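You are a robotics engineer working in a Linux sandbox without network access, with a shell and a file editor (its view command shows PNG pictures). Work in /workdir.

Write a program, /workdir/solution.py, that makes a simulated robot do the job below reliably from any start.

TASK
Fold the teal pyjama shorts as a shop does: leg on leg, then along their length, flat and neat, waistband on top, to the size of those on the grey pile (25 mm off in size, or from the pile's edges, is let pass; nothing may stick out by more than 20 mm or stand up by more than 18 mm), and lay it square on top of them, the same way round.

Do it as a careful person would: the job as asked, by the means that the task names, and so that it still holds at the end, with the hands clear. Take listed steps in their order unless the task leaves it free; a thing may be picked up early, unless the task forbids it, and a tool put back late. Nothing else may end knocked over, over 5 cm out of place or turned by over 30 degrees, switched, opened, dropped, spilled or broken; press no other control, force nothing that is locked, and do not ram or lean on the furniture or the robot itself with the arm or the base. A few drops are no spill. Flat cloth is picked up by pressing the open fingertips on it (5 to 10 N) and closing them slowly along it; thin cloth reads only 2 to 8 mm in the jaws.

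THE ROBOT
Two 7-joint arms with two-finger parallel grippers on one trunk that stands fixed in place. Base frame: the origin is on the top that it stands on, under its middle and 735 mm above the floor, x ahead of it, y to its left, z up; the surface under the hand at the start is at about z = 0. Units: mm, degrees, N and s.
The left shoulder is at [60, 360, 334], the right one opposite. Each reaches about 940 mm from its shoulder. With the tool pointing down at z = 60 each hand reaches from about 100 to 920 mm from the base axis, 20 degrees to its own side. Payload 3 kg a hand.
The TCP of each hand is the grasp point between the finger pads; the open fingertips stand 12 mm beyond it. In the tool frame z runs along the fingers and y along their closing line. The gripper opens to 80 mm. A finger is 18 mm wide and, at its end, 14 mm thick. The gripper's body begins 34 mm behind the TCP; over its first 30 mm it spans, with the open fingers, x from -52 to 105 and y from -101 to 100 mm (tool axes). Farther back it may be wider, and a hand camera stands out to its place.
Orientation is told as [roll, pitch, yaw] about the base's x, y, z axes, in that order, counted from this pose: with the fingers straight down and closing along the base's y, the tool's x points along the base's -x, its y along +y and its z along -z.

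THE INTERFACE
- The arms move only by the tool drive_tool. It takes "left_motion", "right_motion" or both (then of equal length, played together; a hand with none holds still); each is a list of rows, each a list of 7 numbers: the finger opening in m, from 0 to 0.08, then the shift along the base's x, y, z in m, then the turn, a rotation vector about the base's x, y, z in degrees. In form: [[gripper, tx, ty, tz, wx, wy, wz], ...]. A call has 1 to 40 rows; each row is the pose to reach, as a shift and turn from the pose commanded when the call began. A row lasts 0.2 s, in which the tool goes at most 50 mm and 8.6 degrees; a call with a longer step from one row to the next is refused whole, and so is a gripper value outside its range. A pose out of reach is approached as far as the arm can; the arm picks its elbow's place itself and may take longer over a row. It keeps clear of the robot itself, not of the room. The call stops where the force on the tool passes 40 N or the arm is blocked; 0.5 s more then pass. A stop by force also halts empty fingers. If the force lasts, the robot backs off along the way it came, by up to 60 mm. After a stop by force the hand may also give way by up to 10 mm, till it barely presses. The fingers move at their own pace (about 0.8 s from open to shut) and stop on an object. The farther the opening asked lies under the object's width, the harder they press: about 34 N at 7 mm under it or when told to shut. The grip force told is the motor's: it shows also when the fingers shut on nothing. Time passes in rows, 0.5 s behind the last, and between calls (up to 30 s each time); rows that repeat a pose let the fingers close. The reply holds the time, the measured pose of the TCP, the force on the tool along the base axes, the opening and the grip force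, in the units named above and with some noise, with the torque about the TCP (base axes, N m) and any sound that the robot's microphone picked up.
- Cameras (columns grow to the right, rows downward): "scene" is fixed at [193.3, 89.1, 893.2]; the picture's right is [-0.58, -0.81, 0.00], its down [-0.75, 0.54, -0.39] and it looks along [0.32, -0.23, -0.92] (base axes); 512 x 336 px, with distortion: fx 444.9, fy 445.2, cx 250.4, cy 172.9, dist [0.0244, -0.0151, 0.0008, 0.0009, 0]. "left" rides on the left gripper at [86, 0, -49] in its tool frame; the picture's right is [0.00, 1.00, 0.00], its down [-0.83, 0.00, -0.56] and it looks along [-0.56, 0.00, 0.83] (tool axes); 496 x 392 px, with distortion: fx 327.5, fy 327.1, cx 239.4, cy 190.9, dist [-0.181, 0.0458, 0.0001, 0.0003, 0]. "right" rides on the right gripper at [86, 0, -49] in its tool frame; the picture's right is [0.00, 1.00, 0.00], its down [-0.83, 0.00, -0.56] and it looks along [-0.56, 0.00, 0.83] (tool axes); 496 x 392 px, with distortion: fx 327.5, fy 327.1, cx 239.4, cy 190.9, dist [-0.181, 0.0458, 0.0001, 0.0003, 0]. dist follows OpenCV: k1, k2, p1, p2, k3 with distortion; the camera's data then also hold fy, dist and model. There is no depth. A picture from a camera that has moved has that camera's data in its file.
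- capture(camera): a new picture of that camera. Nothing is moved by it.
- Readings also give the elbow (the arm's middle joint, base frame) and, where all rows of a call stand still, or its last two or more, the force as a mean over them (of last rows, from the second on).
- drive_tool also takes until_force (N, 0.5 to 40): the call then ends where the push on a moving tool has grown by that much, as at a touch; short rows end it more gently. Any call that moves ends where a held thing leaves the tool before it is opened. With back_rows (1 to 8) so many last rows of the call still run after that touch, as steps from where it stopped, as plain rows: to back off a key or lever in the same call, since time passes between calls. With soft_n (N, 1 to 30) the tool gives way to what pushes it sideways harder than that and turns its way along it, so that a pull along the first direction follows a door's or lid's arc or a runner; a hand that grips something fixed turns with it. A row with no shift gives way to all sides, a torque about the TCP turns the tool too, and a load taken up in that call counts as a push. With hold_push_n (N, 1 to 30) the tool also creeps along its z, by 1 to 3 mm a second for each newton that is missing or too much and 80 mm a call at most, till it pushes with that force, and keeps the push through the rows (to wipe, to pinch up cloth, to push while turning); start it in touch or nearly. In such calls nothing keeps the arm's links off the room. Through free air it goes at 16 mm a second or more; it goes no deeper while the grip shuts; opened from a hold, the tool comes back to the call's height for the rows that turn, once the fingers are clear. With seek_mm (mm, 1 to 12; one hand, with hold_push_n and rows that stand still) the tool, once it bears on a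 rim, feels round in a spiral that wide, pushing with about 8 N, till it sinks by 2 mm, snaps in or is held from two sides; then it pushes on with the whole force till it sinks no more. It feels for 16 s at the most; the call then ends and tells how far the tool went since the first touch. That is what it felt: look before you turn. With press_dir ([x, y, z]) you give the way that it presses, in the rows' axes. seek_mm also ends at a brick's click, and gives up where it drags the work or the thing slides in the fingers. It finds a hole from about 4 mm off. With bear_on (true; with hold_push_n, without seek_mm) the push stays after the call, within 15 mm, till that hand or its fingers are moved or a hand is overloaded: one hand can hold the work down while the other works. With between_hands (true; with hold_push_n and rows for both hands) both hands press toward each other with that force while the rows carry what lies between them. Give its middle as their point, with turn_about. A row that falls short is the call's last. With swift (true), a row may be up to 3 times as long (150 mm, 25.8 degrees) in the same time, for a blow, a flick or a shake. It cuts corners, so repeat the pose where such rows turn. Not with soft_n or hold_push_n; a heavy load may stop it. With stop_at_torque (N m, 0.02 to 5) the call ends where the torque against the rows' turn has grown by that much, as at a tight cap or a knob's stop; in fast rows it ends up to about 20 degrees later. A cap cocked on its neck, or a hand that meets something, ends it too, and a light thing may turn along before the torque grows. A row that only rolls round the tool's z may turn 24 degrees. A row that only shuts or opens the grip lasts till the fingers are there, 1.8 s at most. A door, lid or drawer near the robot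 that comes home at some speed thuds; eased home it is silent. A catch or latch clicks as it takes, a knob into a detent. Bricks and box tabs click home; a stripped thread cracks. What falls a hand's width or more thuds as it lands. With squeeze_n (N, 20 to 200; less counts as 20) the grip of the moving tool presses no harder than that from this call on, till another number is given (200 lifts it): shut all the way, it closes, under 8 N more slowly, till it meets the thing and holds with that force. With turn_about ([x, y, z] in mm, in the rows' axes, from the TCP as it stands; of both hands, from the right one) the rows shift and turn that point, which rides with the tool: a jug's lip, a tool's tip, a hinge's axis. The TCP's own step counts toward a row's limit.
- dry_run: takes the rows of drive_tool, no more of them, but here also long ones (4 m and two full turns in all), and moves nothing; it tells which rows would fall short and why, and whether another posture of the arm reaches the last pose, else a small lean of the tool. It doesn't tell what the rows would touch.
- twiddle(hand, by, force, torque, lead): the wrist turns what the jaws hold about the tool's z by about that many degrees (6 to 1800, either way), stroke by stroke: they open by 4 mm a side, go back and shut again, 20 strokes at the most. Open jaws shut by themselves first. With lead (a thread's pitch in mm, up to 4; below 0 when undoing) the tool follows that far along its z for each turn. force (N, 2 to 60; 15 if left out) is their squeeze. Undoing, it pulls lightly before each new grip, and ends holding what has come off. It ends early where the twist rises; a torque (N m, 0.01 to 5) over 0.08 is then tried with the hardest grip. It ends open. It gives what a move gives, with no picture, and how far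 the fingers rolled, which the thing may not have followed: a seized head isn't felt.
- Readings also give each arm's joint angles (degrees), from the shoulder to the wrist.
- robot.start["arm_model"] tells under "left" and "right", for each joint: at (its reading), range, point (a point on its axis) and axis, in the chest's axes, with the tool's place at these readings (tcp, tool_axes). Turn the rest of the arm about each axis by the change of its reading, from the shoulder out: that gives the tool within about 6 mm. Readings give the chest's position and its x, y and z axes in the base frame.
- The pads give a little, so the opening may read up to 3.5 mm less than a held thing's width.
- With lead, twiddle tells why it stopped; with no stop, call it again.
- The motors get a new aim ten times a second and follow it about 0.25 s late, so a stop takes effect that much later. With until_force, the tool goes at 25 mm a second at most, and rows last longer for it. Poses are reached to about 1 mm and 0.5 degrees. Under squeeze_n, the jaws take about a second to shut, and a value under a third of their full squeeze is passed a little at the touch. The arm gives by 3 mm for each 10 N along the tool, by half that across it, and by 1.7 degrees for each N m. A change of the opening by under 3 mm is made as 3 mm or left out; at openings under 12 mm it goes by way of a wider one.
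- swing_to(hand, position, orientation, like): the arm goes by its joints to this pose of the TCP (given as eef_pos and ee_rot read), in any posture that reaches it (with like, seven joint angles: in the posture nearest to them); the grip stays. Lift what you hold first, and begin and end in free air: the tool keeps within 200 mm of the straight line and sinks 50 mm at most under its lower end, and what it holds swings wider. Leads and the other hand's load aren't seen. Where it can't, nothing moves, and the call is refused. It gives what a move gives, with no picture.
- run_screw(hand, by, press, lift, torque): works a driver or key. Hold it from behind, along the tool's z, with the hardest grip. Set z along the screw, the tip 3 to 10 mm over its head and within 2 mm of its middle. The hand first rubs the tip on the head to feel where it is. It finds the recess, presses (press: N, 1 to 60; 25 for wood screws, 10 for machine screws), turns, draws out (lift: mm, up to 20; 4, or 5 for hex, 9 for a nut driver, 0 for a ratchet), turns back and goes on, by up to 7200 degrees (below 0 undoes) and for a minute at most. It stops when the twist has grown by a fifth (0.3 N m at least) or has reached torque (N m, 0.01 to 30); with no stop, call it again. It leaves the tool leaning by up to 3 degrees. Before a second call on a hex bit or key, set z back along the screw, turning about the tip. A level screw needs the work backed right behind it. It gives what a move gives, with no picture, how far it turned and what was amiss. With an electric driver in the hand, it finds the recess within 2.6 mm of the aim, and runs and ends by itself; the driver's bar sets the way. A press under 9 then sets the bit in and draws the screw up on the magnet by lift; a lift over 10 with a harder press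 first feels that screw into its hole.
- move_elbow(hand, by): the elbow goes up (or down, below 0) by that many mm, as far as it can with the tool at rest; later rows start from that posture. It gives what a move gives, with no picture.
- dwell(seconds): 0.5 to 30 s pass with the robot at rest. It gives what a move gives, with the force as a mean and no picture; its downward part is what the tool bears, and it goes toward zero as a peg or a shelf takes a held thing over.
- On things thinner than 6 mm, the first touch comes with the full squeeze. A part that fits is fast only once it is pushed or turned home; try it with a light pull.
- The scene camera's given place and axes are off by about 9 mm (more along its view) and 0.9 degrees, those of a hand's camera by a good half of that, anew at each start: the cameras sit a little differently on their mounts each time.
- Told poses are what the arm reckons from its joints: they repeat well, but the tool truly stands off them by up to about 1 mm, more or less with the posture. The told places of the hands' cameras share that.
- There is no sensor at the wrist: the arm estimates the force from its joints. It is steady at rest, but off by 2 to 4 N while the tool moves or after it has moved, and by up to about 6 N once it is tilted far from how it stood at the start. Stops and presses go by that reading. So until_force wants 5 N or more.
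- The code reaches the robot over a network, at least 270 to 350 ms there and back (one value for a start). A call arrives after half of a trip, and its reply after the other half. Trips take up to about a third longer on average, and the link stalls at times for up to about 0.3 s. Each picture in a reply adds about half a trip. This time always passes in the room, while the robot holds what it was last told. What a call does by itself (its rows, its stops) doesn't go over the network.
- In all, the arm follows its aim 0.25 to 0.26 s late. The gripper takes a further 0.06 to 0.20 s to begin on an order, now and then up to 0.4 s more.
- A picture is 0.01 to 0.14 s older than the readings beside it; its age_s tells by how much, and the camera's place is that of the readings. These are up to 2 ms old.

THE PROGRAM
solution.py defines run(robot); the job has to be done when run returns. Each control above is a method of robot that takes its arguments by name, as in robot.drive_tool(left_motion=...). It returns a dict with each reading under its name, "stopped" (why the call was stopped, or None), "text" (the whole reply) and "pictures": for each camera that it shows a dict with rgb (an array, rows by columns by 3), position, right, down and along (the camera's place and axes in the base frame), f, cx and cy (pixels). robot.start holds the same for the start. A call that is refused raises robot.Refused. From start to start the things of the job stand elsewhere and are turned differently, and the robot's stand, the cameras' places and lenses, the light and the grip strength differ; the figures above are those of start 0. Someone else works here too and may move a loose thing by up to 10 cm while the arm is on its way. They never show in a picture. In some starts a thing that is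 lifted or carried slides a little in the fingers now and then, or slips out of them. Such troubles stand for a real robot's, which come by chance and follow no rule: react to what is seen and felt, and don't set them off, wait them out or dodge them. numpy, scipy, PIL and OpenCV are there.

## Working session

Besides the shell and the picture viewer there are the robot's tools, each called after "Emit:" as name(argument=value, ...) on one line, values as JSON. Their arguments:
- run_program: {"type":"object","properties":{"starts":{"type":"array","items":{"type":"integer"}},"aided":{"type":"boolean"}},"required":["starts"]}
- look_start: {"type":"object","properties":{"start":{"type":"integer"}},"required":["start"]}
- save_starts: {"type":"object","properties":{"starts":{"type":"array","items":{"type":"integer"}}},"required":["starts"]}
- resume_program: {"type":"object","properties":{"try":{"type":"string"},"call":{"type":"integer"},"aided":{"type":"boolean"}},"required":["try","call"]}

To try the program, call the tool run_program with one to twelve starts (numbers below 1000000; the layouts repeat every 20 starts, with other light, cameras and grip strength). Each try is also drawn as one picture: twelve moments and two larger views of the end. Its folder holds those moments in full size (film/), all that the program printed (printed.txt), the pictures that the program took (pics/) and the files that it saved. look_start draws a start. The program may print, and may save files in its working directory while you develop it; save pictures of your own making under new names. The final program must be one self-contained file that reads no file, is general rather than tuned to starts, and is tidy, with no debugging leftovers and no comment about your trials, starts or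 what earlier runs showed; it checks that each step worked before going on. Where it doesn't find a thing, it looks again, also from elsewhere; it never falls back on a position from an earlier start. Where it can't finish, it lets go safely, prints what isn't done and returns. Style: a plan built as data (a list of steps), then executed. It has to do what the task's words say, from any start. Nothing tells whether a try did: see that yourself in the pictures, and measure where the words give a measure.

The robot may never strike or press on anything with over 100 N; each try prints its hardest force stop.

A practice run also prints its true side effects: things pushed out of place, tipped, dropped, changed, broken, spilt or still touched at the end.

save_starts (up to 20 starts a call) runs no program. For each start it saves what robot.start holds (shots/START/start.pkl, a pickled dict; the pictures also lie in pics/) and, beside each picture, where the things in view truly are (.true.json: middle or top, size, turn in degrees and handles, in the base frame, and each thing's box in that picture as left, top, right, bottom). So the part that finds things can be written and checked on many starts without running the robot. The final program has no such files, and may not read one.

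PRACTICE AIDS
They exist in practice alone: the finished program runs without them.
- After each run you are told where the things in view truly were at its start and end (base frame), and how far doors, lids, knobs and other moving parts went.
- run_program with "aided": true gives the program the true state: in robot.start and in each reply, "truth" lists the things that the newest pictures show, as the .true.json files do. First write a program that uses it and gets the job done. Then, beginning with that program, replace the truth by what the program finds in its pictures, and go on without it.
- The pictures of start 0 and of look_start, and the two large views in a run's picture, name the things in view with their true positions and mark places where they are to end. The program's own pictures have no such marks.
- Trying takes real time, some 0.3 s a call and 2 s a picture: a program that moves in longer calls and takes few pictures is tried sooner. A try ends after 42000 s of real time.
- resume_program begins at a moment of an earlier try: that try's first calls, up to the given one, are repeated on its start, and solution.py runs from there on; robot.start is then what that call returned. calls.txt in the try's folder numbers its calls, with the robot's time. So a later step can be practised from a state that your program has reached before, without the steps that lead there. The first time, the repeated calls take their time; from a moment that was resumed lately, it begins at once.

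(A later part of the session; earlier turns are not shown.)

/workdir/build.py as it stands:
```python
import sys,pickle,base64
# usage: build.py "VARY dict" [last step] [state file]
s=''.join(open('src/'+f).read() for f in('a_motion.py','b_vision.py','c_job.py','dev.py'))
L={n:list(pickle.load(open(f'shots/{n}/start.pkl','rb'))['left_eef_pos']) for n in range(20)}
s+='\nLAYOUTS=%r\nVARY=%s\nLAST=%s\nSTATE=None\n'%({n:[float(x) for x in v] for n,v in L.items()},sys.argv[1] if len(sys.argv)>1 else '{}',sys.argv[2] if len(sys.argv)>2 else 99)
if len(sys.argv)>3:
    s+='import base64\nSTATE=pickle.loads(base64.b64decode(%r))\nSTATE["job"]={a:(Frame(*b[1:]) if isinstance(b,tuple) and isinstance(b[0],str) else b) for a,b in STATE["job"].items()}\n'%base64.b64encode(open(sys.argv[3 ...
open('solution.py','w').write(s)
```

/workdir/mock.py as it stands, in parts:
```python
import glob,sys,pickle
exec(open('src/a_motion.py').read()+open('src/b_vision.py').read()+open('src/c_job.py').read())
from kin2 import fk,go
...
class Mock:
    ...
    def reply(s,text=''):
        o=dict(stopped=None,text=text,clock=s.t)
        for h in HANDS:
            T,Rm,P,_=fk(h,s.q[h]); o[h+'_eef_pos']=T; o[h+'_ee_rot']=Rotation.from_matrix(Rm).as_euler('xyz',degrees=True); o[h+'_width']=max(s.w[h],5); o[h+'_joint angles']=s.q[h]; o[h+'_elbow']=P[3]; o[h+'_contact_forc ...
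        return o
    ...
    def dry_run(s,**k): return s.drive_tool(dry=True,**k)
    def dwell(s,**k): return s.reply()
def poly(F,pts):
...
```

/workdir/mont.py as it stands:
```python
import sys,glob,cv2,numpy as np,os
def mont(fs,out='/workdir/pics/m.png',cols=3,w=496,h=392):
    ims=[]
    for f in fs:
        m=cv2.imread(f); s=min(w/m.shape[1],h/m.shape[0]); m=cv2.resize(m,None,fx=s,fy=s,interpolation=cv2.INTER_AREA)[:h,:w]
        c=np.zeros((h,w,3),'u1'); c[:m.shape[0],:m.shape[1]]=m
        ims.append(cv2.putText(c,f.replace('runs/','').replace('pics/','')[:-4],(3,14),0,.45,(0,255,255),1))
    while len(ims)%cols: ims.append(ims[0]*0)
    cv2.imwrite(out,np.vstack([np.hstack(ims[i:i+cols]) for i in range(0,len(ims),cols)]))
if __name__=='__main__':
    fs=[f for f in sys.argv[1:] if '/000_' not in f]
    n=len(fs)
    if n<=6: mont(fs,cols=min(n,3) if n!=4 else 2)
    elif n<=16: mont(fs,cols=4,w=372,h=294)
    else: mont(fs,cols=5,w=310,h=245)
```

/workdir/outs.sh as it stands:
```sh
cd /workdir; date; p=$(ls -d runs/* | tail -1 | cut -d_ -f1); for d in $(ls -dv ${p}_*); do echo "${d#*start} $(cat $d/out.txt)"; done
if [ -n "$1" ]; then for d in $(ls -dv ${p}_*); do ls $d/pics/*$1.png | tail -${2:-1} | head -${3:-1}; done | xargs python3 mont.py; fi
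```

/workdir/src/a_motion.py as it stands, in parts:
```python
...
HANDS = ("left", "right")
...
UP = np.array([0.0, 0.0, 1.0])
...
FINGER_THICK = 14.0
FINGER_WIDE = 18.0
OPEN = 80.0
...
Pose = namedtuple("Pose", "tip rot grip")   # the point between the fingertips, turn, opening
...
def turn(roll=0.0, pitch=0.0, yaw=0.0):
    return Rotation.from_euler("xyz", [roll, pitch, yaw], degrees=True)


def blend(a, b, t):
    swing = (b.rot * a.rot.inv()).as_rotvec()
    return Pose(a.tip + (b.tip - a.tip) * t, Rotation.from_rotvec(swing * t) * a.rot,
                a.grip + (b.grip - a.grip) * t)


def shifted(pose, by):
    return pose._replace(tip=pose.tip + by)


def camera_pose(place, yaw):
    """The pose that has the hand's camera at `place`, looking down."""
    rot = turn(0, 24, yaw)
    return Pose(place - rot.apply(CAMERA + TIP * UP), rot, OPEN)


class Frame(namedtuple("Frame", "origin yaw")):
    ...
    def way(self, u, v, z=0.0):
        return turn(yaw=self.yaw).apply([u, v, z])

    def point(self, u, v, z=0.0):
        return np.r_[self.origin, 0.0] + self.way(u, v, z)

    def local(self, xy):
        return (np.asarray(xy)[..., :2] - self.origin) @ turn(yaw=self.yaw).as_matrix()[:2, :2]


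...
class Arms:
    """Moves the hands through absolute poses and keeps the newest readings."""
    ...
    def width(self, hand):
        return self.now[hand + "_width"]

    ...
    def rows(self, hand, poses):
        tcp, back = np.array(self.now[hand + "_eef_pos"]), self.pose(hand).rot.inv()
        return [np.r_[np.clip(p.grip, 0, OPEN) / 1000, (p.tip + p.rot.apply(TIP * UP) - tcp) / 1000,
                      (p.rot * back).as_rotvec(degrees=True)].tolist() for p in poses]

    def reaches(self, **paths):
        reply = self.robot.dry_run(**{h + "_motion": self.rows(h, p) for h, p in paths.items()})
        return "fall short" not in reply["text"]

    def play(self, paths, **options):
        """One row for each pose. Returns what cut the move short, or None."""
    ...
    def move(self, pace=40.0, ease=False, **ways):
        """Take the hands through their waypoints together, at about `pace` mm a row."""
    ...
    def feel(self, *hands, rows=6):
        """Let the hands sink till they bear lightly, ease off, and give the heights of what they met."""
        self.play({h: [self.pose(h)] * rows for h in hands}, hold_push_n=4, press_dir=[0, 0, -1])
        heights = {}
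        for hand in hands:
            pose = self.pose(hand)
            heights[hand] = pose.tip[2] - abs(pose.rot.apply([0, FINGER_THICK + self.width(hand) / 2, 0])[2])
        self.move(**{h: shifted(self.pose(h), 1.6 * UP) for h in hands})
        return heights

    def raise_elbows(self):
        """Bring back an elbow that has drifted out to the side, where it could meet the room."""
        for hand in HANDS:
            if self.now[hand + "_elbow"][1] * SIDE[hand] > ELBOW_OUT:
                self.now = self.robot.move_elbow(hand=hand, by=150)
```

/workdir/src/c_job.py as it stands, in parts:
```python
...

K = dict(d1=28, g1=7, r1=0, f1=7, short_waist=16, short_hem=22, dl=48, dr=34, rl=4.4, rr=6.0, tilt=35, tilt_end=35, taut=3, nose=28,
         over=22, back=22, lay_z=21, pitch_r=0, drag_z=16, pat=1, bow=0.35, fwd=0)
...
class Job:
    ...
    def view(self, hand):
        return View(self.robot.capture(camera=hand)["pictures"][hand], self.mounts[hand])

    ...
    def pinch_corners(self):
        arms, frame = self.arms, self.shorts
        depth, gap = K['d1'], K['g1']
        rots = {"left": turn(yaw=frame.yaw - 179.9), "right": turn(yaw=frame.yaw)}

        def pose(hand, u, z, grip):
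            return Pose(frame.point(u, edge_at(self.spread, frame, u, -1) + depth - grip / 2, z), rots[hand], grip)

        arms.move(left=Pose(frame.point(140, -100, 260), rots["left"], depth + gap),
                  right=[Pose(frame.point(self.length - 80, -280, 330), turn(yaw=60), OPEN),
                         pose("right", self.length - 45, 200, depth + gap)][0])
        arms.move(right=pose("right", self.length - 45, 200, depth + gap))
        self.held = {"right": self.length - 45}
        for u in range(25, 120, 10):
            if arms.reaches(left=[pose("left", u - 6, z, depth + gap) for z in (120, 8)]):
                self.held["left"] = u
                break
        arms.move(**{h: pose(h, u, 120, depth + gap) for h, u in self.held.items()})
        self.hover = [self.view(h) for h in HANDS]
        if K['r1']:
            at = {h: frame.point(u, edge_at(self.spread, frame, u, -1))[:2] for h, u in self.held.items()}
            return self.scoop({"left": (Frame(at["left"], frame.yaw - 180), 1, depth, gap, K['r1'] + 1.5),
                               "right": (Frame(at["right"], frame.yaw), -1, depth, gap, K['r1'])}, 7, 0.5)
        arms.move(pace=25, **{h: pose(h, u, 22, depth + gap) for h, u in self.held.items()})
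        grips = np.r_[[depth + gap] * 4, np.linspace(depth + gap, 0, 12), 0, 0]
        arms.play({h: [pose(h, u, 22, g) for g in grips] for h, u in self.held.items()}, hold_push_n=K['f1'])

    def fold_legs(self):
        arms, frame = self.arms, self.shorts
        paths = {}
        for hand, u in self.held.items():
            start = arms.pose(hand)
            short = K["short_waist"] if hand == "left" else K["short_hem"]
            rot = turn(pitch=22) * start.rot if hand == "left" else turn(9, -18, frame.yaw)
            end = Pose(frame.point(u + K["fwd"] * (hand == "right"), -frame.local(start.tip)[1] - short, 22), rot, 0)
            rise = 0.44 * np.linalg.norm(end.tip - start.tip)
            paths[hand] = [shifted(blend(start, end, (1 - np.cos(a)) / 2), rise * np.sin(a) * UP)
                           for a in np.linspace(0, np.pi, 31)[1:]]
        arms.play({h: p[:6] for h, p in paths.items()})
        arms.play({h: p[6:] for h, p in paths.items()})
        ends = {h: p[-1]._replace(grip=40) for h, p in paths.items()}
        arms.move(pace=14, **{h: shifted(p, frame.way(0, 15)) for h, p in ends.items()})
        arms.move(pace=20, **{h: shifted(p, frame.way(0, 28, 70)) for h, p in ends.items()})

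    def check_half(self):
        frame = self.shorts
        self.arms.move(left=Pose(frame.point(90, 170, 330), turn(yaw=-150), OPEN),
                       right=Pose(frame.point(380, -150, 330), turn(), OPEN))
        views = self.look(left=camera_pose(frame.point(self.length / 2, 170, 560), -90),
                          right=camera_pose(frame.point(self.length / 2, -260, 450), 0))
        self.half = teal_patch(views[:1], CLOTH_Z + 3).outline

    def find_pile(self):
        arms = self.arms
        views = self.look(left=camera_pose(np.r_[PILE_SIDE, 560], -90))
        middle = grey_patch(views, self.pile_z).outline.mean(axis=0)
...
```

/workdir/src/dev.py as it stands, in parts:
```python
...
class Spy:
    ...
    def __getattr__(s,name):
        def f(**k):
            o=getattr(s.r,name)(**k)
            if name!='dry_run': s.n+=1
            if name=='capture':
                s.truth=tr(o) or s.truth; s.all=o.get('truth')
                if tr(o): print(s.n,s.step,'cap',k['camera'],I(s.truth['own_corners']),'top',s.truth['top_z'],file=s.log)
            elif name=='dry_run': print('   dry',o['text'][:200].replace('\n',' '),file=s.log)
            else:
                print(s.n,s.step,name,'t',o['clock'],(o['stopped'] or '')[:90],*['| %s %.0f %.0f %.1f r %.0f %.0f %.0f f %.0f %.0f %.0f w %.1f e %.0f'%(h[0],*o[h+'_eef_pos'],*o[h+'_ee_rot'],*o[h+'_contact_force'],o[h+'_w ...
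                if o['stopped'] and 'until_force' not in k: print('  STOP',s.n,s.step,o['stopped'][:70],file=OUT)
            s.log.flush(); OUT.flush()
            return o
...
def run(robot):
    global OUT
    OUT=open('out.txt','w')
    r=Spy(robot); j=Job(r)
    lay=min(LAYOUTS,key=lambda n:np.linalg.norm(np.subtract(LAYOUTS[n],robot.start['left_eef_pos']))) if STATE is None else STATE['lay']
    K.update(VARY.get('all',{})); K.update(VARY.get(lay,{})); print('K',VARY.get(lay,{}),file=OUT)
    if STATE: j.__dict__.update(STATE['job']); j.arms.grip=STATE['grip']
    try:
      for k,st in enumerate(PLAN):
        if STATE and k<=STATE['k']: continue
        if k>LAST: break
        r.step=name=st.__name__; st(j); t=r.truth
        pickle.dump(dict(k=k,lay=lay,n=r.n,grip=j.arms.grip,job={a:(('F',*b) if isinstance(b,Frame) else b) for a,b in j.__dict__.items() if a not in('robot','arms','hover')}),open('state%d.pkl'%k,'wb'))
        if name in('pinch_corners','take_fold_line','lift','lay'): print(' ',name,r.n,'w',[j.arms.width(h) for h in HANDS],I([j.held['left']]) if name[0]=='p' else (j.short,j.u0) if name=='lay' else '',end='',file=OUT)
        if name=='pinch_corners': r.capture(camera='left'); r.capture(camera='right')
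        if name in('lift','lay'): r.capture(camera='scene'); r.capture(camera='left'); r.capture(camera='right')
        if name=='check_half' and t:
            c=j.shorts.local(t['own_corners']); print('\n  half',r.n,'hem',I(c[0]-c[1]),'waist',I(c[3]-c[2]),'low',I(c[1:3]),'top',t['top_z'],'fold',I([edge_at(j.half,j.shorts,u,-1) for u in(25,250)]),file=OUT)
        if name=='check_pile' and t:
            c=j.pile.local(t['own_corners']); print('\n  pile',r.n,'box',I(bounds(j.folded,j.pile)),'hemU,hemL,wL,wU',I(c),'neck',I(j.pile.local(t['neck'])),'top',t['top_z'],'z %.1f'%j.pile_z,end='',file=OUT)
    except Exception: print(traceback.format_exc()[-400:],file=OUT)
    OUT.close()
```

View /workdir/pics/m.png

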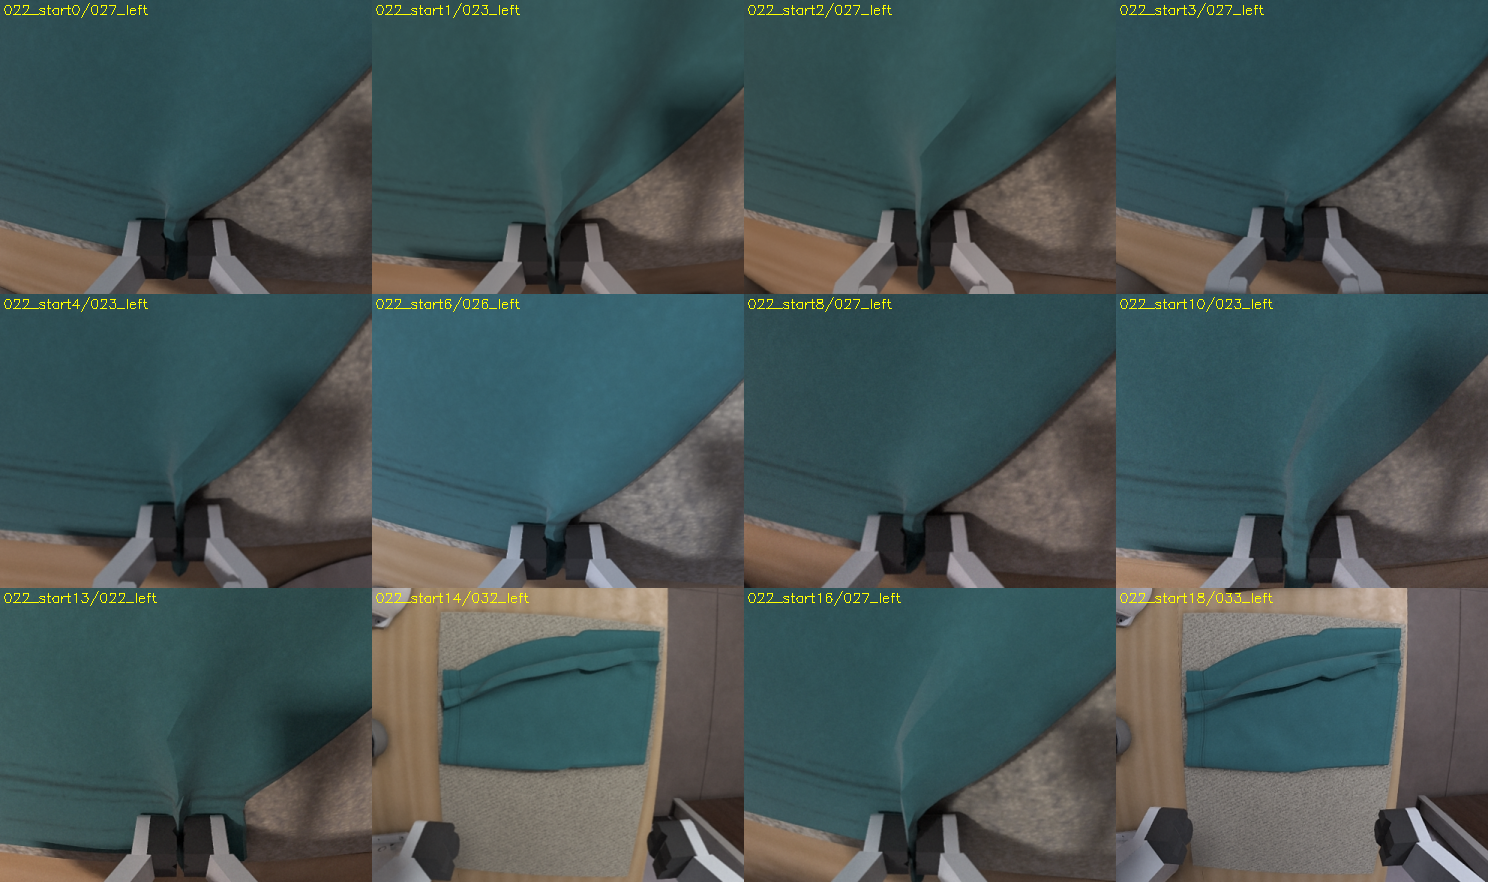

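```bash
cd /workdir && ls runs/022_start0/film | tr '\n' ' '; ls runs/006_start0/pics/*.png | head -12 | tr '\n' ' '; for n in 0 4 6 16; do tail -2 runs/022_start$n/log.txt | cut -c1-170; done; python3 mont.py $(for n in 0 4 16 10; do ls runs/022_start$n/film/* | tail -2; done) $(ls runs/006_start0/pics/*.png | sed -n 6,9p)
```

```text
00_0s.png 01_7s.png 02_12s.png 03_12s.png 04_17s.png 05_23s.png 06_29s.png 07_38s.png 08_47s.png 09_47s.png 10_52s.png 11_52s.png runs/006_start0/pics/000_left.png runs/006_start0/pics/000_right.png runs/006_start0/pics/000_scene.png runs/006_start0/pics/006_left.png runs/006_start0/pics/007_right.png runs/006_start0/pics/010_left.png runs/006_start0/pics/011_right.png runs/006_start0/pics/014_left.png runs/006_start0/pics/015_right.png runs/006_start0/pics/020_right.png runs/006_start0/pics/027_left.png runs/006_start0/pics/028_right.png 24 fold_legs drive_tool t 50.7  | l 255 105 33.4 r -9 -22 178 f 0 0 1 w 39.6 e 151 | r 661 208 33.2 r 9 -18 -1 f 2 0 1 w 40.4 e -149
25 fold_legs drive_tool t 52.0  | l 255 110 55.9 r -9 -22 178 f 0 2 -2 w 39.6 e 178 | r 661 214 68.2 r 9 -18 -1 f 2 0 2 w 40.4 e -150
21 fold_legs drive_tool t 39.9  | l 221 125 32.7 r 1 -22 178 f 0 -1 -0 w 40.0 e 274 | r 623 224 33.2 r 9 -18 -1 f -2 -1 0 w 40.0 e -117
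22 fold_legs drive_tool t 43.0  | l 222 134 74.9 r 1 -22 178 f 3 2 0 w 40.0 e 435 | r 623 234 84.9 r 9 -18 -1 f -1 -0 -2 w 40.0 e -119
23 fold_legs drive_tool t 41.6  | l 250 140 33.7 r -10 -22 -180 f 1 -0 1 w 7.9 e 268 | r 653 250 34.4 r 9 -18 0 f 1 -1 4 w 1.3 e -138
24 fold_legs drive_tool t 43.1  | l 250 150 33.1 r -10 -22 -180 f 1 -1 1 w 27.0 e 271 | r 653 256 34.0 r 9 -18 0 f 1 -0 4 w 26.2 e -131
25 fold_legs drive_tool t 46.6  | l 235 -3 102.2 r -11 -22 -178 f 2 0 0 w 40.0 e 365 | r 633 122 102.7 r 9 -18 2 f -0 2 -1 w 40.2 e -153
26 check_half drive_tool t 48.5  | l 240 -4 120.7 r -10 -20 -176 f 1 -1 0 w 43.0 e 287 | r 630 98 115.9 r 9 -17 2 f 1 2 -0 w 43.2 e -167
```

View /workdir/pics/m.png

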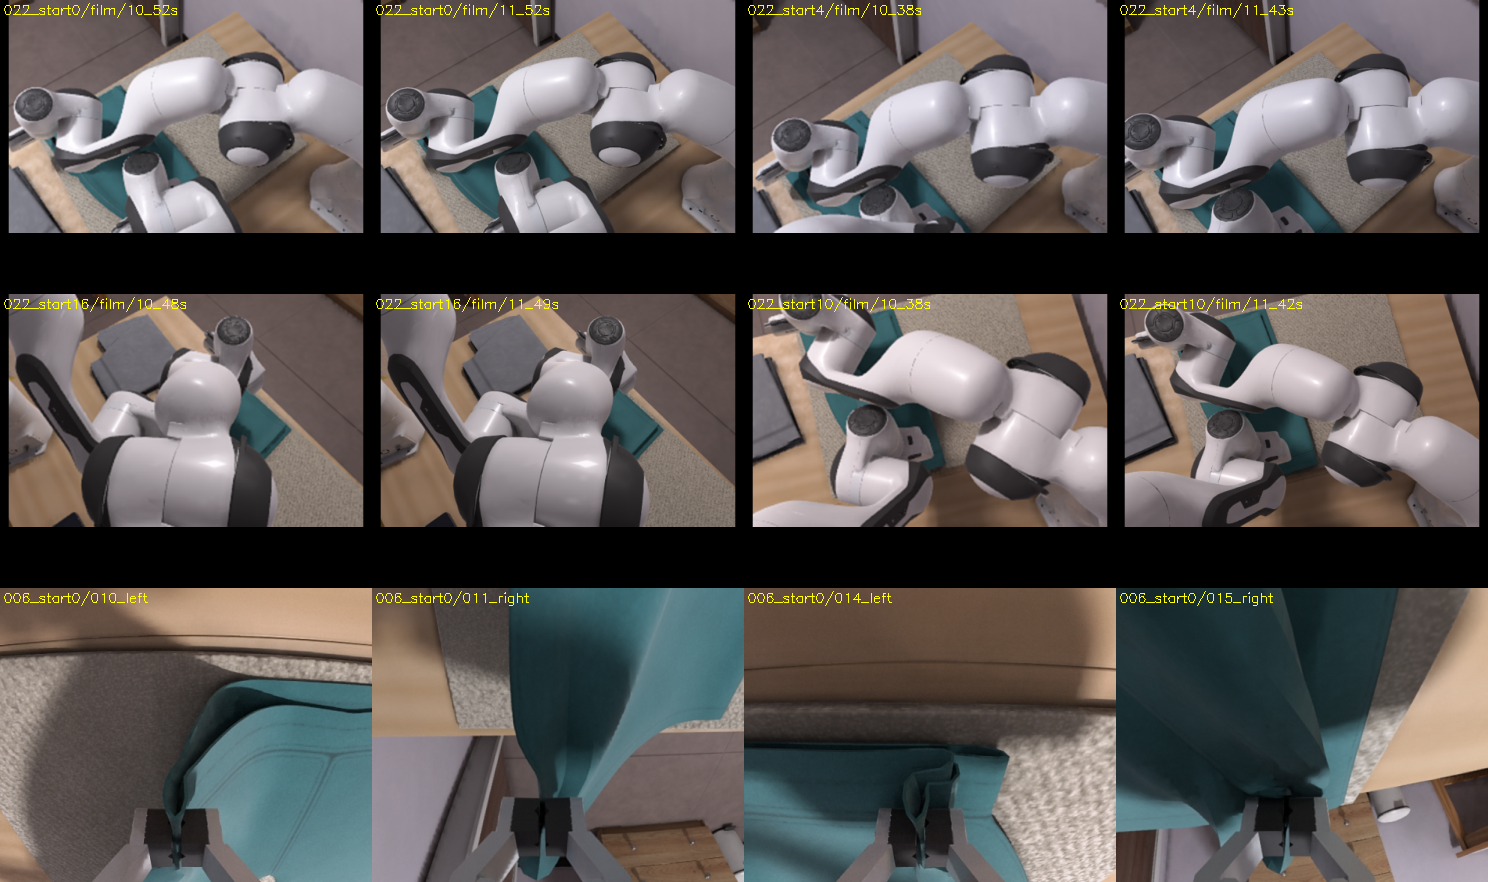

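```bash
cd /workdir && cat > src/dev_dry.py <<'E'
import re
def run(robot):
    a=Arms(robot)
    def why(**p):
        t=robot.dry_run(**{h+'_motion':a.rows(h,[q]) for h,q in p.items()})['text']
        if 'fall short' not in t: return 'ok'
        m=re.findall(r'(\w+) hand would fall short.*?\(row 1: (.*?); short by ([\d.]+)',t)
        for x in m: R.setdefault(x[1],len(R))
        return '/'.join('%s%d:%.0f'%(x[0][0],R[x[1]],float(x[2])) for x in m) or t
    R={}
    for yaw in (0,-179):
        a.move(right=Pose(np.array([600,-250,200.]),turn(),10),left=Pose(np.array([400,100,200.]),turn(yaw=yaw),10))
        a.move(right=Pose(np.array([610,-100,200.]),turn(),10),left=Pose(np.array([230,-30,120.]),turn(yaw=yaw),10))
        for r in ([610,-100,200.],[610,245,30.]):
          for pitch in (0,12,24):
            print(yaw,r[1],pitch,[[why(right=Pose(np.array(r),turn(0,-25,0),10),left=Pose(np.array([x,y,22.]),turn(roll,pitch,0)*turn(yaw=yaw),10)) for x,y in((200,130),(200,160),(250,150))] for roll in(0,-20)])
    a.move(left=Pose(np.array([400,450,200.]),turn(yaw=-90),10))
    for roll in (0,-15,-30):
        print('R',roll,[[why(right=Pose(np.array([655,y,22.]),turn(roll)*turn(0,-p,0),10)) for y in(260,295)] for p in(15,30,45)])
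    print(R)
E
cat src/a_motion.py src/dev_dry.py > solution.py
```

```text
(no output)
```

Emit:
run_program(starts=[3])

```text
start 3: the program ran to its end; ended at 45 s after 95 calls; force stops 0; side effects: none; picture: runs/023_start3/film.png
truly, at the start (base frame, mm): teal pyjama shorts middle [416.0, -34.0, 10.0], its own corners (two of the hem, then the upper outer ends) [[656.0, -350.0, 13.0], [652.0, 284.0, 13.0], [173.0, 163.0, 14.0], [176.0, -231.0, 18.0]], the middle of its top edge [174.0, -36.0, 9.0], 100% lying open; pressing board middle [414.0, -34.0, 4.0], turned 90.0 degrees; folded grey shorts middle [467.0, 507.0, 24.0], turned 98.0 degrees; folded grey shorts middle [473.0, 504.0, 8.0], turned 96.0 degrees
truly, at the end (base frame, mm): teal pyjama shorts middle [416.0, -34.0, 10.0], its own corners (two of the hem, then the upper outer ends) [[656.0, -350.0, 13.0], [652.0, 284.0, 13.0], [173.0, 163.0, 14.0], [176.0, -231.0, 18.0]], the middle of its top edge [174.0, -36.0, 9.0], 100% lying open; folded grey shorts middle [467.0, 507.0, 24.0], turned 98.0 degrees; folded grey shorts middle [473.0, 504.0, 8.0], turned 96.0 degrees; pressing board middle [414.0, -34.0, 4.0], turned 90.0 degrees
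0 -100 0 [['ok', 'ok', 'ok'], ['ok', 'ok', 'ok']]
0 -100 12 [['ok', 'ok', 'ok'], ['ok', 'ok', 'ok']]
0 -100 24 [['ok', 'ok', 'ok'], ['ok', 'ok', 'ok']]
0 245 0 [['ok', 'ok', 'ok'], ['ok', 'ok', 'ok']]
0 245 12 [['ok', 'ok', 'l0:10'], ['ok', 'ok', 'ok']]
0 245 24 [['l0:13', 'ok', 'l0:44'], ['ok', 'ok', 'l0:10']]
-179 -100 0 [['ok', 'ok', 'ok'], ['ok', 'l1:15', 'ok']]
-179 -100 12 [['ok', 'ok', 'ok'], ['ok', 'ok', 'ok']]
-179 -100 24 [['ok', 'ok', 'ok'], ['ok', 'ok', 'ok']]
-179 245 0 [['ok', 'ok', 'ok'], ['ok', 'l1:15', 'ok']]
-179 245 12 [['ok', 'ok', 'l0:10'], ['ok', 'ok', 'ok']]
-179 245 24 [['l0:13', 'ok', 'l0:44'], ['ok', 'ok', 'l0:10']]
R 0 [['r2:34', 'r2:69'], ['ok', 'r2:36'], ['ok', 'r2:16']]
R -15 [['r2:79', 'r2:112'], ['r2:41', 'r2:76'], ['r2:13', 'r2:47']]
R -30 [['r2:117', 'r2:148'], ['r2:81', 'r2:114'], ['r2:46', 'r2:80']]
{'the arm would meet the other arm': 0, 'joint 4, 7 at its end (1 is at the shoulder)': 1, 'the arm is stretched': 2}
```

```bash
cd /workdir && python3 - <<'E'
s=open('src/a_motion.py').read()
s=s.replace('''def camera_pose(''','''def lowest(pose):
    """Height of the fingers' lowest corner."""
    return pose.tip[2] - np.abs(pose.rot.as_matrix()[2, :2]) @ [FINGER_WIDE / 2, FINGER_THICK + pose.grip / 2]


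def resting(pose, z):
    return shifted(pose, (z - lowest(pose)) * UP)


def camera_pose(''')
s=s.replace('''        heights = {}
        for hand in hands:
            pose = self.pose(hand)
            heights[hand] = pose.tip[2] - abs(pose.rot.apply([0, FINGER_THICK + self.width(hand) / 2, 0])[2])
''','''        heights = {h: lowest(self.pose(h)._replace(grip=self.width(h))) for h in hands}
''')
open('src/a_motion.py','w').write(s)
s=open('src/c_job.py').read()
i=s.index("    def fold_legs"); k=s.index("    def check_half")
s=s[:i]+'''    def fold_legs(self):
        arms, frame = self.arms, self.shorts
        paths, self.wipes, self.rolls = {}, {}, []
        for hand, u in self.held.items():
            start = arms.pose(hand)
            short = K["short_waist"] if hand == "left" else K["short_hem"]
            v = -frame.local(start.tip)[1] - short
            for roll in (-30, -20, -10, 0, 10):
                rot = turn(roll) * turn(pitch=-K["p1"] if hand == "right" else 0) * start.rot
                end = resting(Pose(frame.point(u + K["fwd"] * (hand == "right"), v), rot, 0), K["z1"])
                wipe = resting(shifted(end, frame.way(0, K["wipe"]))._replace(grip=K["o1"]), K["z1"] - 2)
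                if arms.reaches(**{hand: [shifted(wipe, frame.way(0, 6, z)) for z in (50, 0)]}):
                    break
            self.rolls.append(roll)
            self.wipes[hand] = wipe
            rise = K["rise"] * np.linalg.norm(end.tip - start.tip)
            paths[hand] = []
            for a in np.linspace(0, np.pi, 31)[1:]:
                pose = blend(start, end, (1 - np.cos(a)) / 2)
                paths[hand].append(Pose(pose.tip + rise * np.sin(a) * UP, turn(-K["mid"] * np.sin(a) ** 2) * pose.rot, 0))
        for a, b in ((0, 6), (6, 20), (20, 30)):
            arms.play({h: p[a:b] for h, p in paths.items()})
            if a: self.view("left"), self.view("right")
        arms.move(pace=6, **{h: resting(p[-1]._replace(grip=K["o1"]), K["z1"]) for h, p in paths.items()})
        arms.move(pace=10, **self.wipes)
        arms.move(pace=20, **{h: shifted(p, 50 * UP) for h, p in self.wipes.items()})

'''+s[k:]
s=s.replace("K = dict(","K = dict(p1=32, z1=17, wipe=30, o1=16, rise=0.44, mid=25, yl=0, ").replace("short_waist=16, short_hem=22","short_waist=8, short_hem=10")
s=s.replace("frame.yaw - 179.9","frame.yaw - K['yl']")
s=s.replace('''        self.arms.move(left=Pose(frame.point(90, 170, 330), turn(yaw=-150), OPEN),
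                       right=Pose(frame.point(380, -150, 330), turn(), OPEN))
''','''        self.arms.move(right=Pose(frame.point(380, -150, 330), turn(), OPEN))
        self.arms.move(left=Pose(frame.point(230, 170, 250), turn(yaw=-60), OPEN))
        self.arms.raise_elbows()
''')
s=s.replace('''        self.hover = [self.view(h) for h in HANDS]\n''','')
open('src/c_job.py','w').write(s)
s=open('src/dev.py').read()
s=s.replace("        if name=='pinch_corners': r.capture(camera='left'); r.capture(camera='right')\n","")
s=s.replace("print('\\n  half',r.n,","print(' half',r.n,j.rolls,")
s=s.replace("    except Exception: print(traceback.format_exc()[-400:],file=OUT)","    except Exception as e: print(' EXC',r.step,r.n,repr(e),[f.lineno for f in traceback.extract_tb(e.__traceback__)],file=OUT)")
s=s.replace("            s.log.flush()","                if 'out of reach' in o['text']: i=o['text'].index('out of reach'); print('  REACH',s.n,s.step,o['text'][max(i-30,0):i+90].replace('\\n',' '),file=OUT)\n            s.log.flush()")
open('src/dev.py','w').write(s)
s=open('mock.py').read()
s=s.replace("    def dwell(","    def move_elbow(s,**k): return s.reply()\n    def dwell(")
open('mock.py','w').write(s)
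E
python3 mock.py "[0,3,6,10,14]" | sed -n 1,6p; python3 build.py "{0:dict(d1=28),3:dict(d1=22),6:dict(d1=28),10:dict(d1=28,mid=0),14:dict(d1=22,mid=0),16:dict(d1=28,yl=179)}" 3
```

```text
find_shorts     | l err 0 ey 362 lim j4 45 j6 55 | r err 0 ey 391 lim j4 32 j6 49
pinch_corners   | l err 0 ey 336 lim j7 28 j6 28 | r err 0 ey 387 lim j4 39 j6 24
fold_legs       | l err 31 ey 342 lim j4 0 j6 5 | r err 0 ey 329 lim j2 13 j6 20
check_half      | l err 0 ey 346 lim j4 1 j6 20 | r err 0 ey 362 lim j2 35 j6 24
find_pile       | l err 0 ey 460 lim j4 24 j6 16
take_fold_line  | l err 0 ey 389 lim j4 14 j6 2 | r err 0 ey 361 lim j4 31 j6 4
```

Emit:
run_program(starts=[0,3,6,10,14,16], aided=true)

```text
start 0: the program ran to its end; ended at 51 s after 31 calls; force stops 0; side effects: none; picture: runs/024_start0/film.png
truly, at the start (base frame, mm): teal pyjama shorts middle [464.0, -69.0, 10.0], its own corners (two of the hem, then the upper outer ends) [[696.0, -391.0, 13.0], [708.0, 244.0, 13.0], [227.0, 135.0, 14.0], [219.0, -258.0, 18.0]], the middle of its top edge [222.0, -64.0, 9.0], 100% lying open; pressing board middle [462.0, -69.0, 4.0], turned 89.0 degrees; folded grey shorts middle [507.0, 490.0, 24.0], turned 97.0 degrees; folded grey shorts middle [514.0, 488.0, 8.0], turned 95.0 degrees
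truly, at the end (base frame, mm): teal pyjama shorts middle [437.0, 3.0, 13.0], its own corners (two of the hem, then the upper outer ends) [[446.0, -317.0, 17.0], [708.0, 244.0, 12.0], [226.0, 134.0, 13.0], [232.0, 112.0, 33.0]], the middle of its top edge [222.0, -62.0, 12.0], 74% lying open; folded grey shorts middle [507.0, 490.0, 24.0], turned 97.0 degrees; folded grey shorts middle [514.0, 488.0, 8.0], turned 95.0 degrees; pressing board middle [462.0, -69.0, 4.0], turned 89.0 degrees

start 3: the program ran to its end; ended at 49 s after 32 calls; force stops 0; side effects: none; picture: runs/024_start3/film.png
truly, at the start (base frame, mm): teal pyjama shorts middle [416.0, -34.0, 10.0], its own corners (two of the hem, then the upper outer ends) [[656.0, -350.0, 13.0], [652.0, 284.0, 13.0], [173.0, 163.0, 14.0], [176.0, -231.0, 18.0]], the middle of its top edge [174.0, -36.0, 9.0], 100% lying open; pressing board middle [414.0, -34.0, 4.0], turned 90.0 degrees; folded grey shorts middle [467.0, 507.0, 24.0], turned 98.0 degrees; folded grey shorts middle [473.0, 504.0, 8.0], turned 96.0 degrees
truly, at the end (base frame, mm): teal pyjama shorts middle [386.0, 42.0, 13.0], its own corners (two of the hem, then the upper outer ends) [[385.0, -274.0, 13.0], [652.0, 285.0, 12.0], [173.0, 163.0, 12.0], [187.0, 161.0, 35.0]], the middle of its top edge [175.0, -25.0, 23.0], 73% lying open; folded grey shorts middle [467.0, 507.0, 24.0], turned 98.0 degrees; folded grey shorts middle [473.0, 504.0, 8.0], turned 96.0 degrees; pressing board middle [414.0, -34.0, 4.0], turned 90.0 degrees

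start 6: the program ran to its end; ended at 49 s after 31 calls; force stops 0; side effects: none; picture: runs/024_start6/film.png
truly, at the start (base frame, mm): teal pyjama shorts middle [462.0, -20.0, 10.0], its own corners (two of the hem, then the upper outer ends) [[700.0, -337.0, 13.0], [700.0, 297.0, 13.0], [220.0, 178.0, 14.0], [221.0, -215.0, 18.0]], the middle of its top edge [220.0, -20.0, 9.0], 100% lying open; pressing board middle [460.0, -20.0, 4.0], turned 90.0 degrees; folded grey shorts middle [496.0, 523.0, 24.0], turned 89.0 degrees
truly, at the end (base frame, mm): teal pyjama shorts middle [433.0, 52.0, 12.0], its own corners (two of the hem, then the upper outer ends) [[444.0, -267.0, 14.0], [700.0, 298.0, 12.0], [220.0, 179.0, 12.0], [230.0, 164.0, 32.0]], the middle of its top edge [220.0, -18.0, 14.0], 73% lying open; folded grey shorts middle [496.0, 523.0, 24.0], turned 89.0 degrees; folded grey shorts middle [504.0, 523.0, 8.0], turned 87.0 degrees; pressing board middle [460.0, -20.0, 4.0], turned 90.0 degrees

start 10: the program ran to its end; ended at 52 s after 31 calls; force stops 0; side effects: none; picture: runs/024_start10/film.png
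truly, at the start (base frame, mm): teal pyjama shorts middle [469.0, -49.0, 10.0], its own corners (two of the hem, then the upper outer ends) [[707.0, -367.0, 13.0], [708.0, 268.0, 13.0], [228.0, 150.0, 14.0], [228.0, -243.0, 18.0]], the middle of its top edge [227.0, -48.0, 9.0], 100% lying open; pressing board middle [467.0, -49.0, 4.0], turned 90.0 degrees; folded grey shorts middle [504.0, 504.0, 24.0], turned 101.0 degrees
truly, at the end (base frame, mm): teal pyjama shorts middle [468.0, 101.0, 13.0], its own corners (two of the hem, then the upper outer ends) [[699.0, 278.0, 20.0], [707.0, 269.0, 9.0], [228.0, 148.0, 13.0], [232.0, 152.0, 29.0]], the middle of its top edge [228.0, -38.0, 23.0], 51% lying open; folded grey shorts middle [504.0, 504.0, 24.0], turned 101.0 degrees; folded grey shorts middle [510.0, 500.0, 8.0], turned 98.0 degrees; pressing board middle [467.0, -49.0, 4.0], turned 90.0 degrees

start 14: the program ran to its end; ended at 45 s after 31 calls; force stops 0; side effects: none; picture: runs/024_start14/film.png
truly, at the start (base frame, mm): teal pyjama shorts middle [443.0, -54.0, 10.0], its own corners (two of the hem, then the upper outer ends) [[661.0, -386.0, 13.0], [700.0, 248.0, 13.0], [214.0, 159.0, 14.0], [190.0, -234.0, 18.0]], the middle of its top edge [201.0, -39.0, 9.0], 100% lying open; folded grey shorts middle [532.0, 526.0, 24.0], turned 92.0 degrees; folded grey shorts middle [540.0, 527.0, 8.0], turned 90.0 degrees; pressing board middle [441.0, -54.0, 4.0], turned 86.0 degrees
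truly, at the end (base frame, mm): teal pyjama shorts middle [418.0, 24.0, 13.0], its own corners (two of the hem, then the upper outer ends) [[397.0, -291.0, 14.0], [700.0, 248.0, 12.0], [214.0, 159.0, 12.0], [225.0, 154.0, 34.0]], the middle of its top edge [202.0, -30.0, 21.0], 72% lying open; folded grey shorts middle [532.0, 526.0, 24.0], turned 92.0 degrees; folded grey shorts middle [540.0, 527.0, 8.0], turned 90.0 degrees; pressing board middle [441.0, -54.0, 4.0], turned 86.0 degrees

start 16: the program ran to its end; ended at 45 s after 28 calls; force stops 0; side effects: none; picture: runs/024_start16/film.png
truly, at the start (base frame, mm): teal pyjama shorts middle [453.0, -169.0, 10.0], its own corners (two of the hem, then the upper outer ends) [[705.0, -476.0, 13.0], [677.0, 158.0, 13.0], [203.0, 18.0, 14.0], [221.0, -375.0, 18.0]], the middle of its top edge [212.0, -180.0, 9.0], 100% lying open; pressing board middle [451.0, -169.0, 4.0], turned 93.0 degrees; folded grey shorts middle [456.0, 402.0, 24.0], turned 86.0 degrees; folded grey shorts middle [464.0, 397.0, 8.0], turned 83.0 degrees
truly, at the end (base frame, mm): teal pyjama shorts middle [445.0, -20.0, 13.0], its own corners (two of the hem, then the upper outer ends) [[667.0, 165.0, 18.0], [677.0, 160.0, 9.0], [203.0, 19.0, 12.0], [204.0, 19.0, 35.0]], the middle of its top edge [212.0, -170.0, 22.0], 52% lying open; folded grey shorts middle [456.0, 402.0, 24.0], turned 86.0 degrees; folded grey shorts middle [464.0, 397.0, 8.0], turned 83.0 degrees; pressing board middle [451.0, -169.0, 4.0], turned 93.0 degrees
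```

```bash
cd /workdir && bash outs.sh left 2 2
```

```text
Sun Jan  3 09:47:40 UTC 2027
0 K {'d1': 28}
  pinch_corners 14 w [3.4, 0.0] 25 EXC fold_legs 24 PicklingError("Can't pickle <class '<run_path>.Pose'>: import of module '<run_path>' failed") [569]
3 K {'d1': 22}
  pinch_corners 14 w [8.4, 0.0] 25 EXC fold_legs 24 PicklingError("Can't pickle <class '<run_path>.Pose'>: import of module '<run_path>' failed") [569]
6 K {'d1': 28}
  pinch_corners 14 w [8.5, 0.0] 25 EXC fold_legs 24 PicklingError("Can't pickle <class '<run_path>.Pose'>: import of module '<run_path>' failed") [569]
10 K {'d1': 28, 'mid': 0}
  pinch_corners 14 w [3.2, 2.5] 25 EXC fold_legs 24 PicklingError("Can't pickle <class '<run_path>.Pose'>: import of module '<run_path>' failed") [569]
14 K {'d1': 22, 'mid': 0}
  pinch_corners 14 w [8.1, 0.0] 25 EXC fold_legs 24 PicklingError("Can't pickle <class '<run_path>.Pose'>: import of module '<run_path>' failed") [569]
16 K {'d1': 28, 'yl': 179}
  pinch_corners 14 w [8.2, 2.4] 25 EXC fold_legs 24 PicklingError("Can't pickle <class '<run_path>.Pose'>: import of module '<run_path>' failed") [569]
```

View /workdir/pics/m.png

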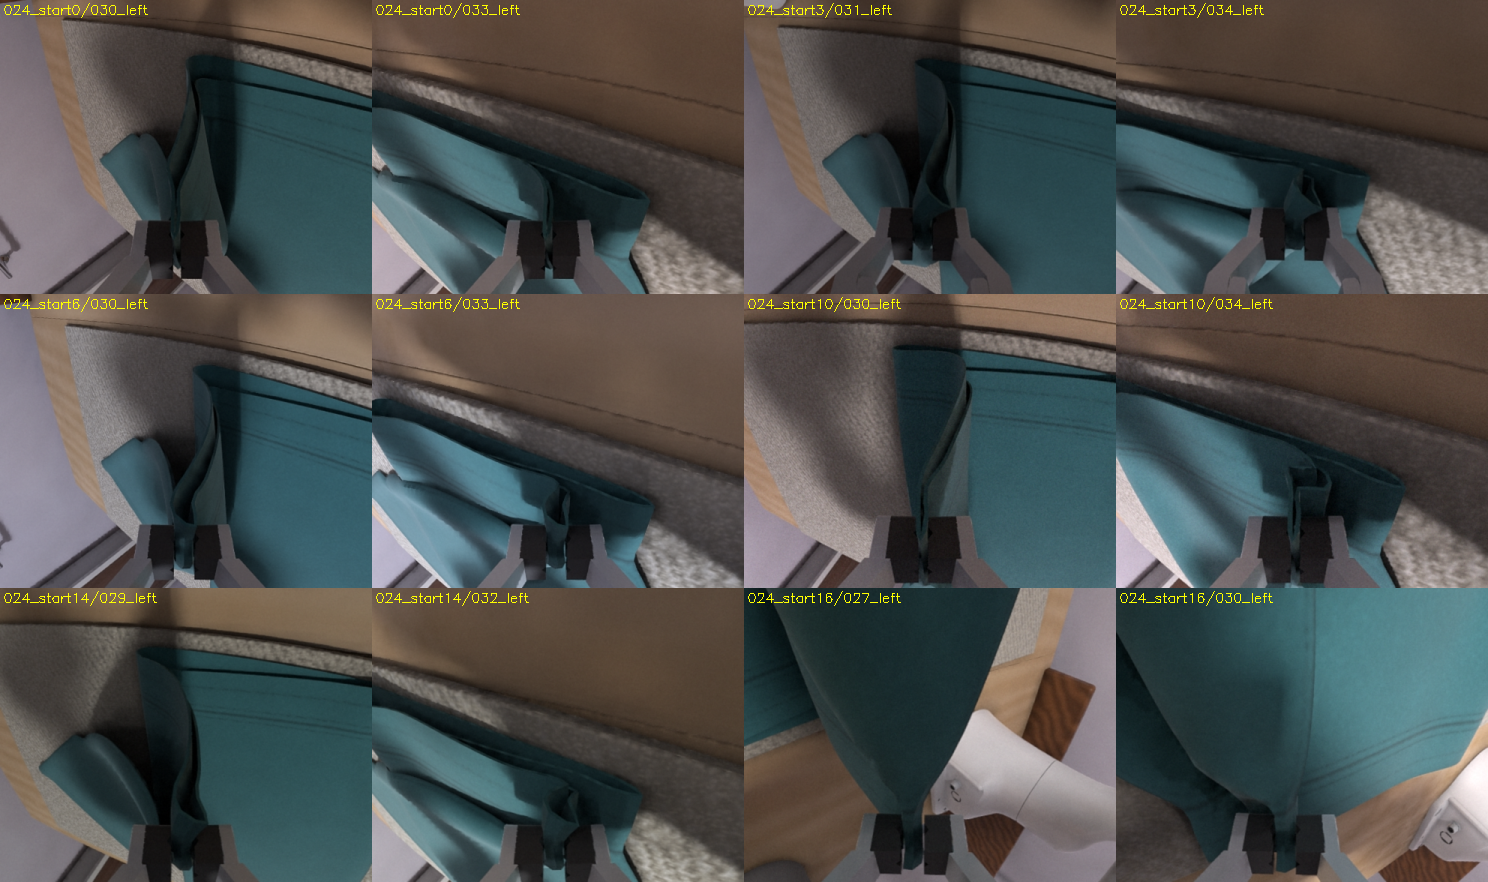

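```bash
cd /workdir && for n in 8 3 0 6; do grep pinch runs/022_start$n/log.txt | grep -v cap | tail -5 | sed 's/pinch_corners drive_tool//; s/stopped in row \([0-9]*\)[^|]*/STOP\1/' | cut -c1-150; done; grep -E '^1[34] ' runs/024_start{0,10}/log.txt | cut -c50-200
```

```text
16  t 27.5  | l 213 -292 25.2 r -5 0 179 f 2 -0 1 w 34.8 e 128 | r 621 -415 24.0 r 4 -0 -1 f 1 -1 -1 w 35.0 e -356
17  t 28.9 STOP4| l 213 -292 22.7 r -5 0 179 f 2 1 1 w 34.8 e 128 | r 622 -415 21.5 r 4 -0 -1 f -0 -1 -0 w 35.0 e -356
18  t 29.9  | l 213 -291 24.1 r -5 0 179 f 2 0 1 w 34.8 e 128 | r 621 -415 22.7 r 4 -0 -1 f 1 -1 -1 w 35.0 e -356
19  t 32.7 STOP10| l 214 -278 23.2 r -10 0 179 f 1 0 1 w 7.8 e 126 | r 620 -400 22.3 r 6 -0 -1 f 1 -1 2 w 4.2 e -360
20  t 34.2  | l 213 -278 23.8 r -10 0 179 f 2 0 1 w 7.8 e 127 | r 620 -401 22.3 r 6 -0 -1 f -2 -0 2 w 1.8 e -360
16  t 25.8  | l 202 -225 24.1 r -6 0 -180 f 0 0 0 w 35.0 e 115 | r 611 -338 23.0 r 4 0 0 f -0 -1 0 w 35.0 e -340
17  t 27.8  | l 202 -225 22.0 r -5 0 -180 f 1 1 6 w 34.7 e 115 | r 612 -337 21.2 r 4 0 0 f -2 -1 4 w 35.0 e -340
18  t 28.8  | l 202 -225 22.1 r -5 0 -180 f 1 -2 0 w 35.0 e 115 | r 612 -337 21.3 r 4 0 0 f -0 -1 1 w 35.0 e -340
19  t 32.2 STOP10| l 202 -210 23.0 r -10 0 -180 f 1 -2 -0 w 9.1 e 116 | r 611 -323 22.8 r 6 0 1 f -2 -1 2 w 3.5 e -342
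20  t 33.7  | l 202 -210 22.5 r -10 0 -180 f 2 -2 -1 w 7.8 e 116 | r 612 -322 22.2 r 6 0 1 f -4 -0 4 w 2.0 e -342
15  t 24.9  | l 244 -252 132.0 r -5 0 179 f 0 2 -0 w 35.0 e 145 | r 651 -377 130.7 r 4 0 -2 f 2 2 0 w 35.0 e -338
16  t 26.8  | l 244 -252 25.3 r -5 0 179 f 0 2 0 w 35.0 e 109 | r 651 -376 23.6 r 4 0 -1 f 1 0 1 w 35.0 e -336
17  t 28.8  | l 244 -252 22.2 r -5 0 179 f -0 4 4 w 34.6 e 108 | r 651 -376 20.6 r 4 0 -1 f 0 -0 3 w 35.0 e -336
18  t 29.9  | l 244 -252 22.3 r -5 0 179 f 1 1 -0 w 35.0 e 108 | r 651 -376 20.7 r 4 0 -1 f 0 -0 2 w 35.0 e -336
19  t 37.8  | l 244 -238 22.8 r -10 -0 178 f 1 -0 0 w 8.6 e 108 | r 652 -363 24.9 r 6 -0 -2 f 1 -4 9 w 6.6 e -339
15  t 23.8  | l 246 -211 133.0 r -6 0 180 f 0 0 0 w 28.9 e 167 | r 656 -327 132.0 r 4 0 -0 f 1 -1 0 w 28.9 e -316
16  t 25.9  | l 246 -213 24.2 r -6 0 180 f 1 -1 2 w 28.9 e 124 | r 656 -328 24.0 r 4 0 -0 f 0 -1 1 w 28.9 e -310
17  t 27.9  | l 246 -213 21.5 r -6 0 180 f 1 -0 5 w 28.8 e 123 | r 656 -329 20.7 r 4 0 -0 f -0 -1 5 w 29.1 e -310
18  t 28.9  | l 246 -212 21.6 r -6 0 180 f 1 -2 1 w 28.9 e 123 | r 656 -328 21.7 r 4 0 -0 f 0 -1 3 w 28.9 e -310
19  t 32.1  | l 246 -201 22.4 r -10 0 -180 f 2 -2 3 w 7.9 e 123 | r 656 -316 23.0 r 7 -0 0 f -2 -2 4 w 1.6 e -316
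ol t 26.1  | l 244 -251 34.1 r 0 -0 -2 f 0 2 0 w 34.0 e 116 | r 651 -376 34.5 r -0 -0 -2 f 3 1 3 w 35.0 e -325
ol t 31.1  | l 247 -236 24.1 r -1 0 -1 f 4 -4 8 w 3.4 e 120 | r 652 -358 21.6 r -0 0 -1 f 1 -2 8 w 0.0 e -319
ool t 26.9  | l 253 -235 34.3 r -0 -0 -0 f -0 -1 0 w 35.6 e 122 | r 661 -352 34.4 r 0 -0 -0 f -3 1 1 w 34.9 e -314
ool t 31.4  | l 253 -221 22.7 r -0 -0 -0 f 1 -7 7 w 3.2 e 123 | r 663 -338 22.6 r -0 -0 -0 f -2 -4 8 w 2.5 e -308
```

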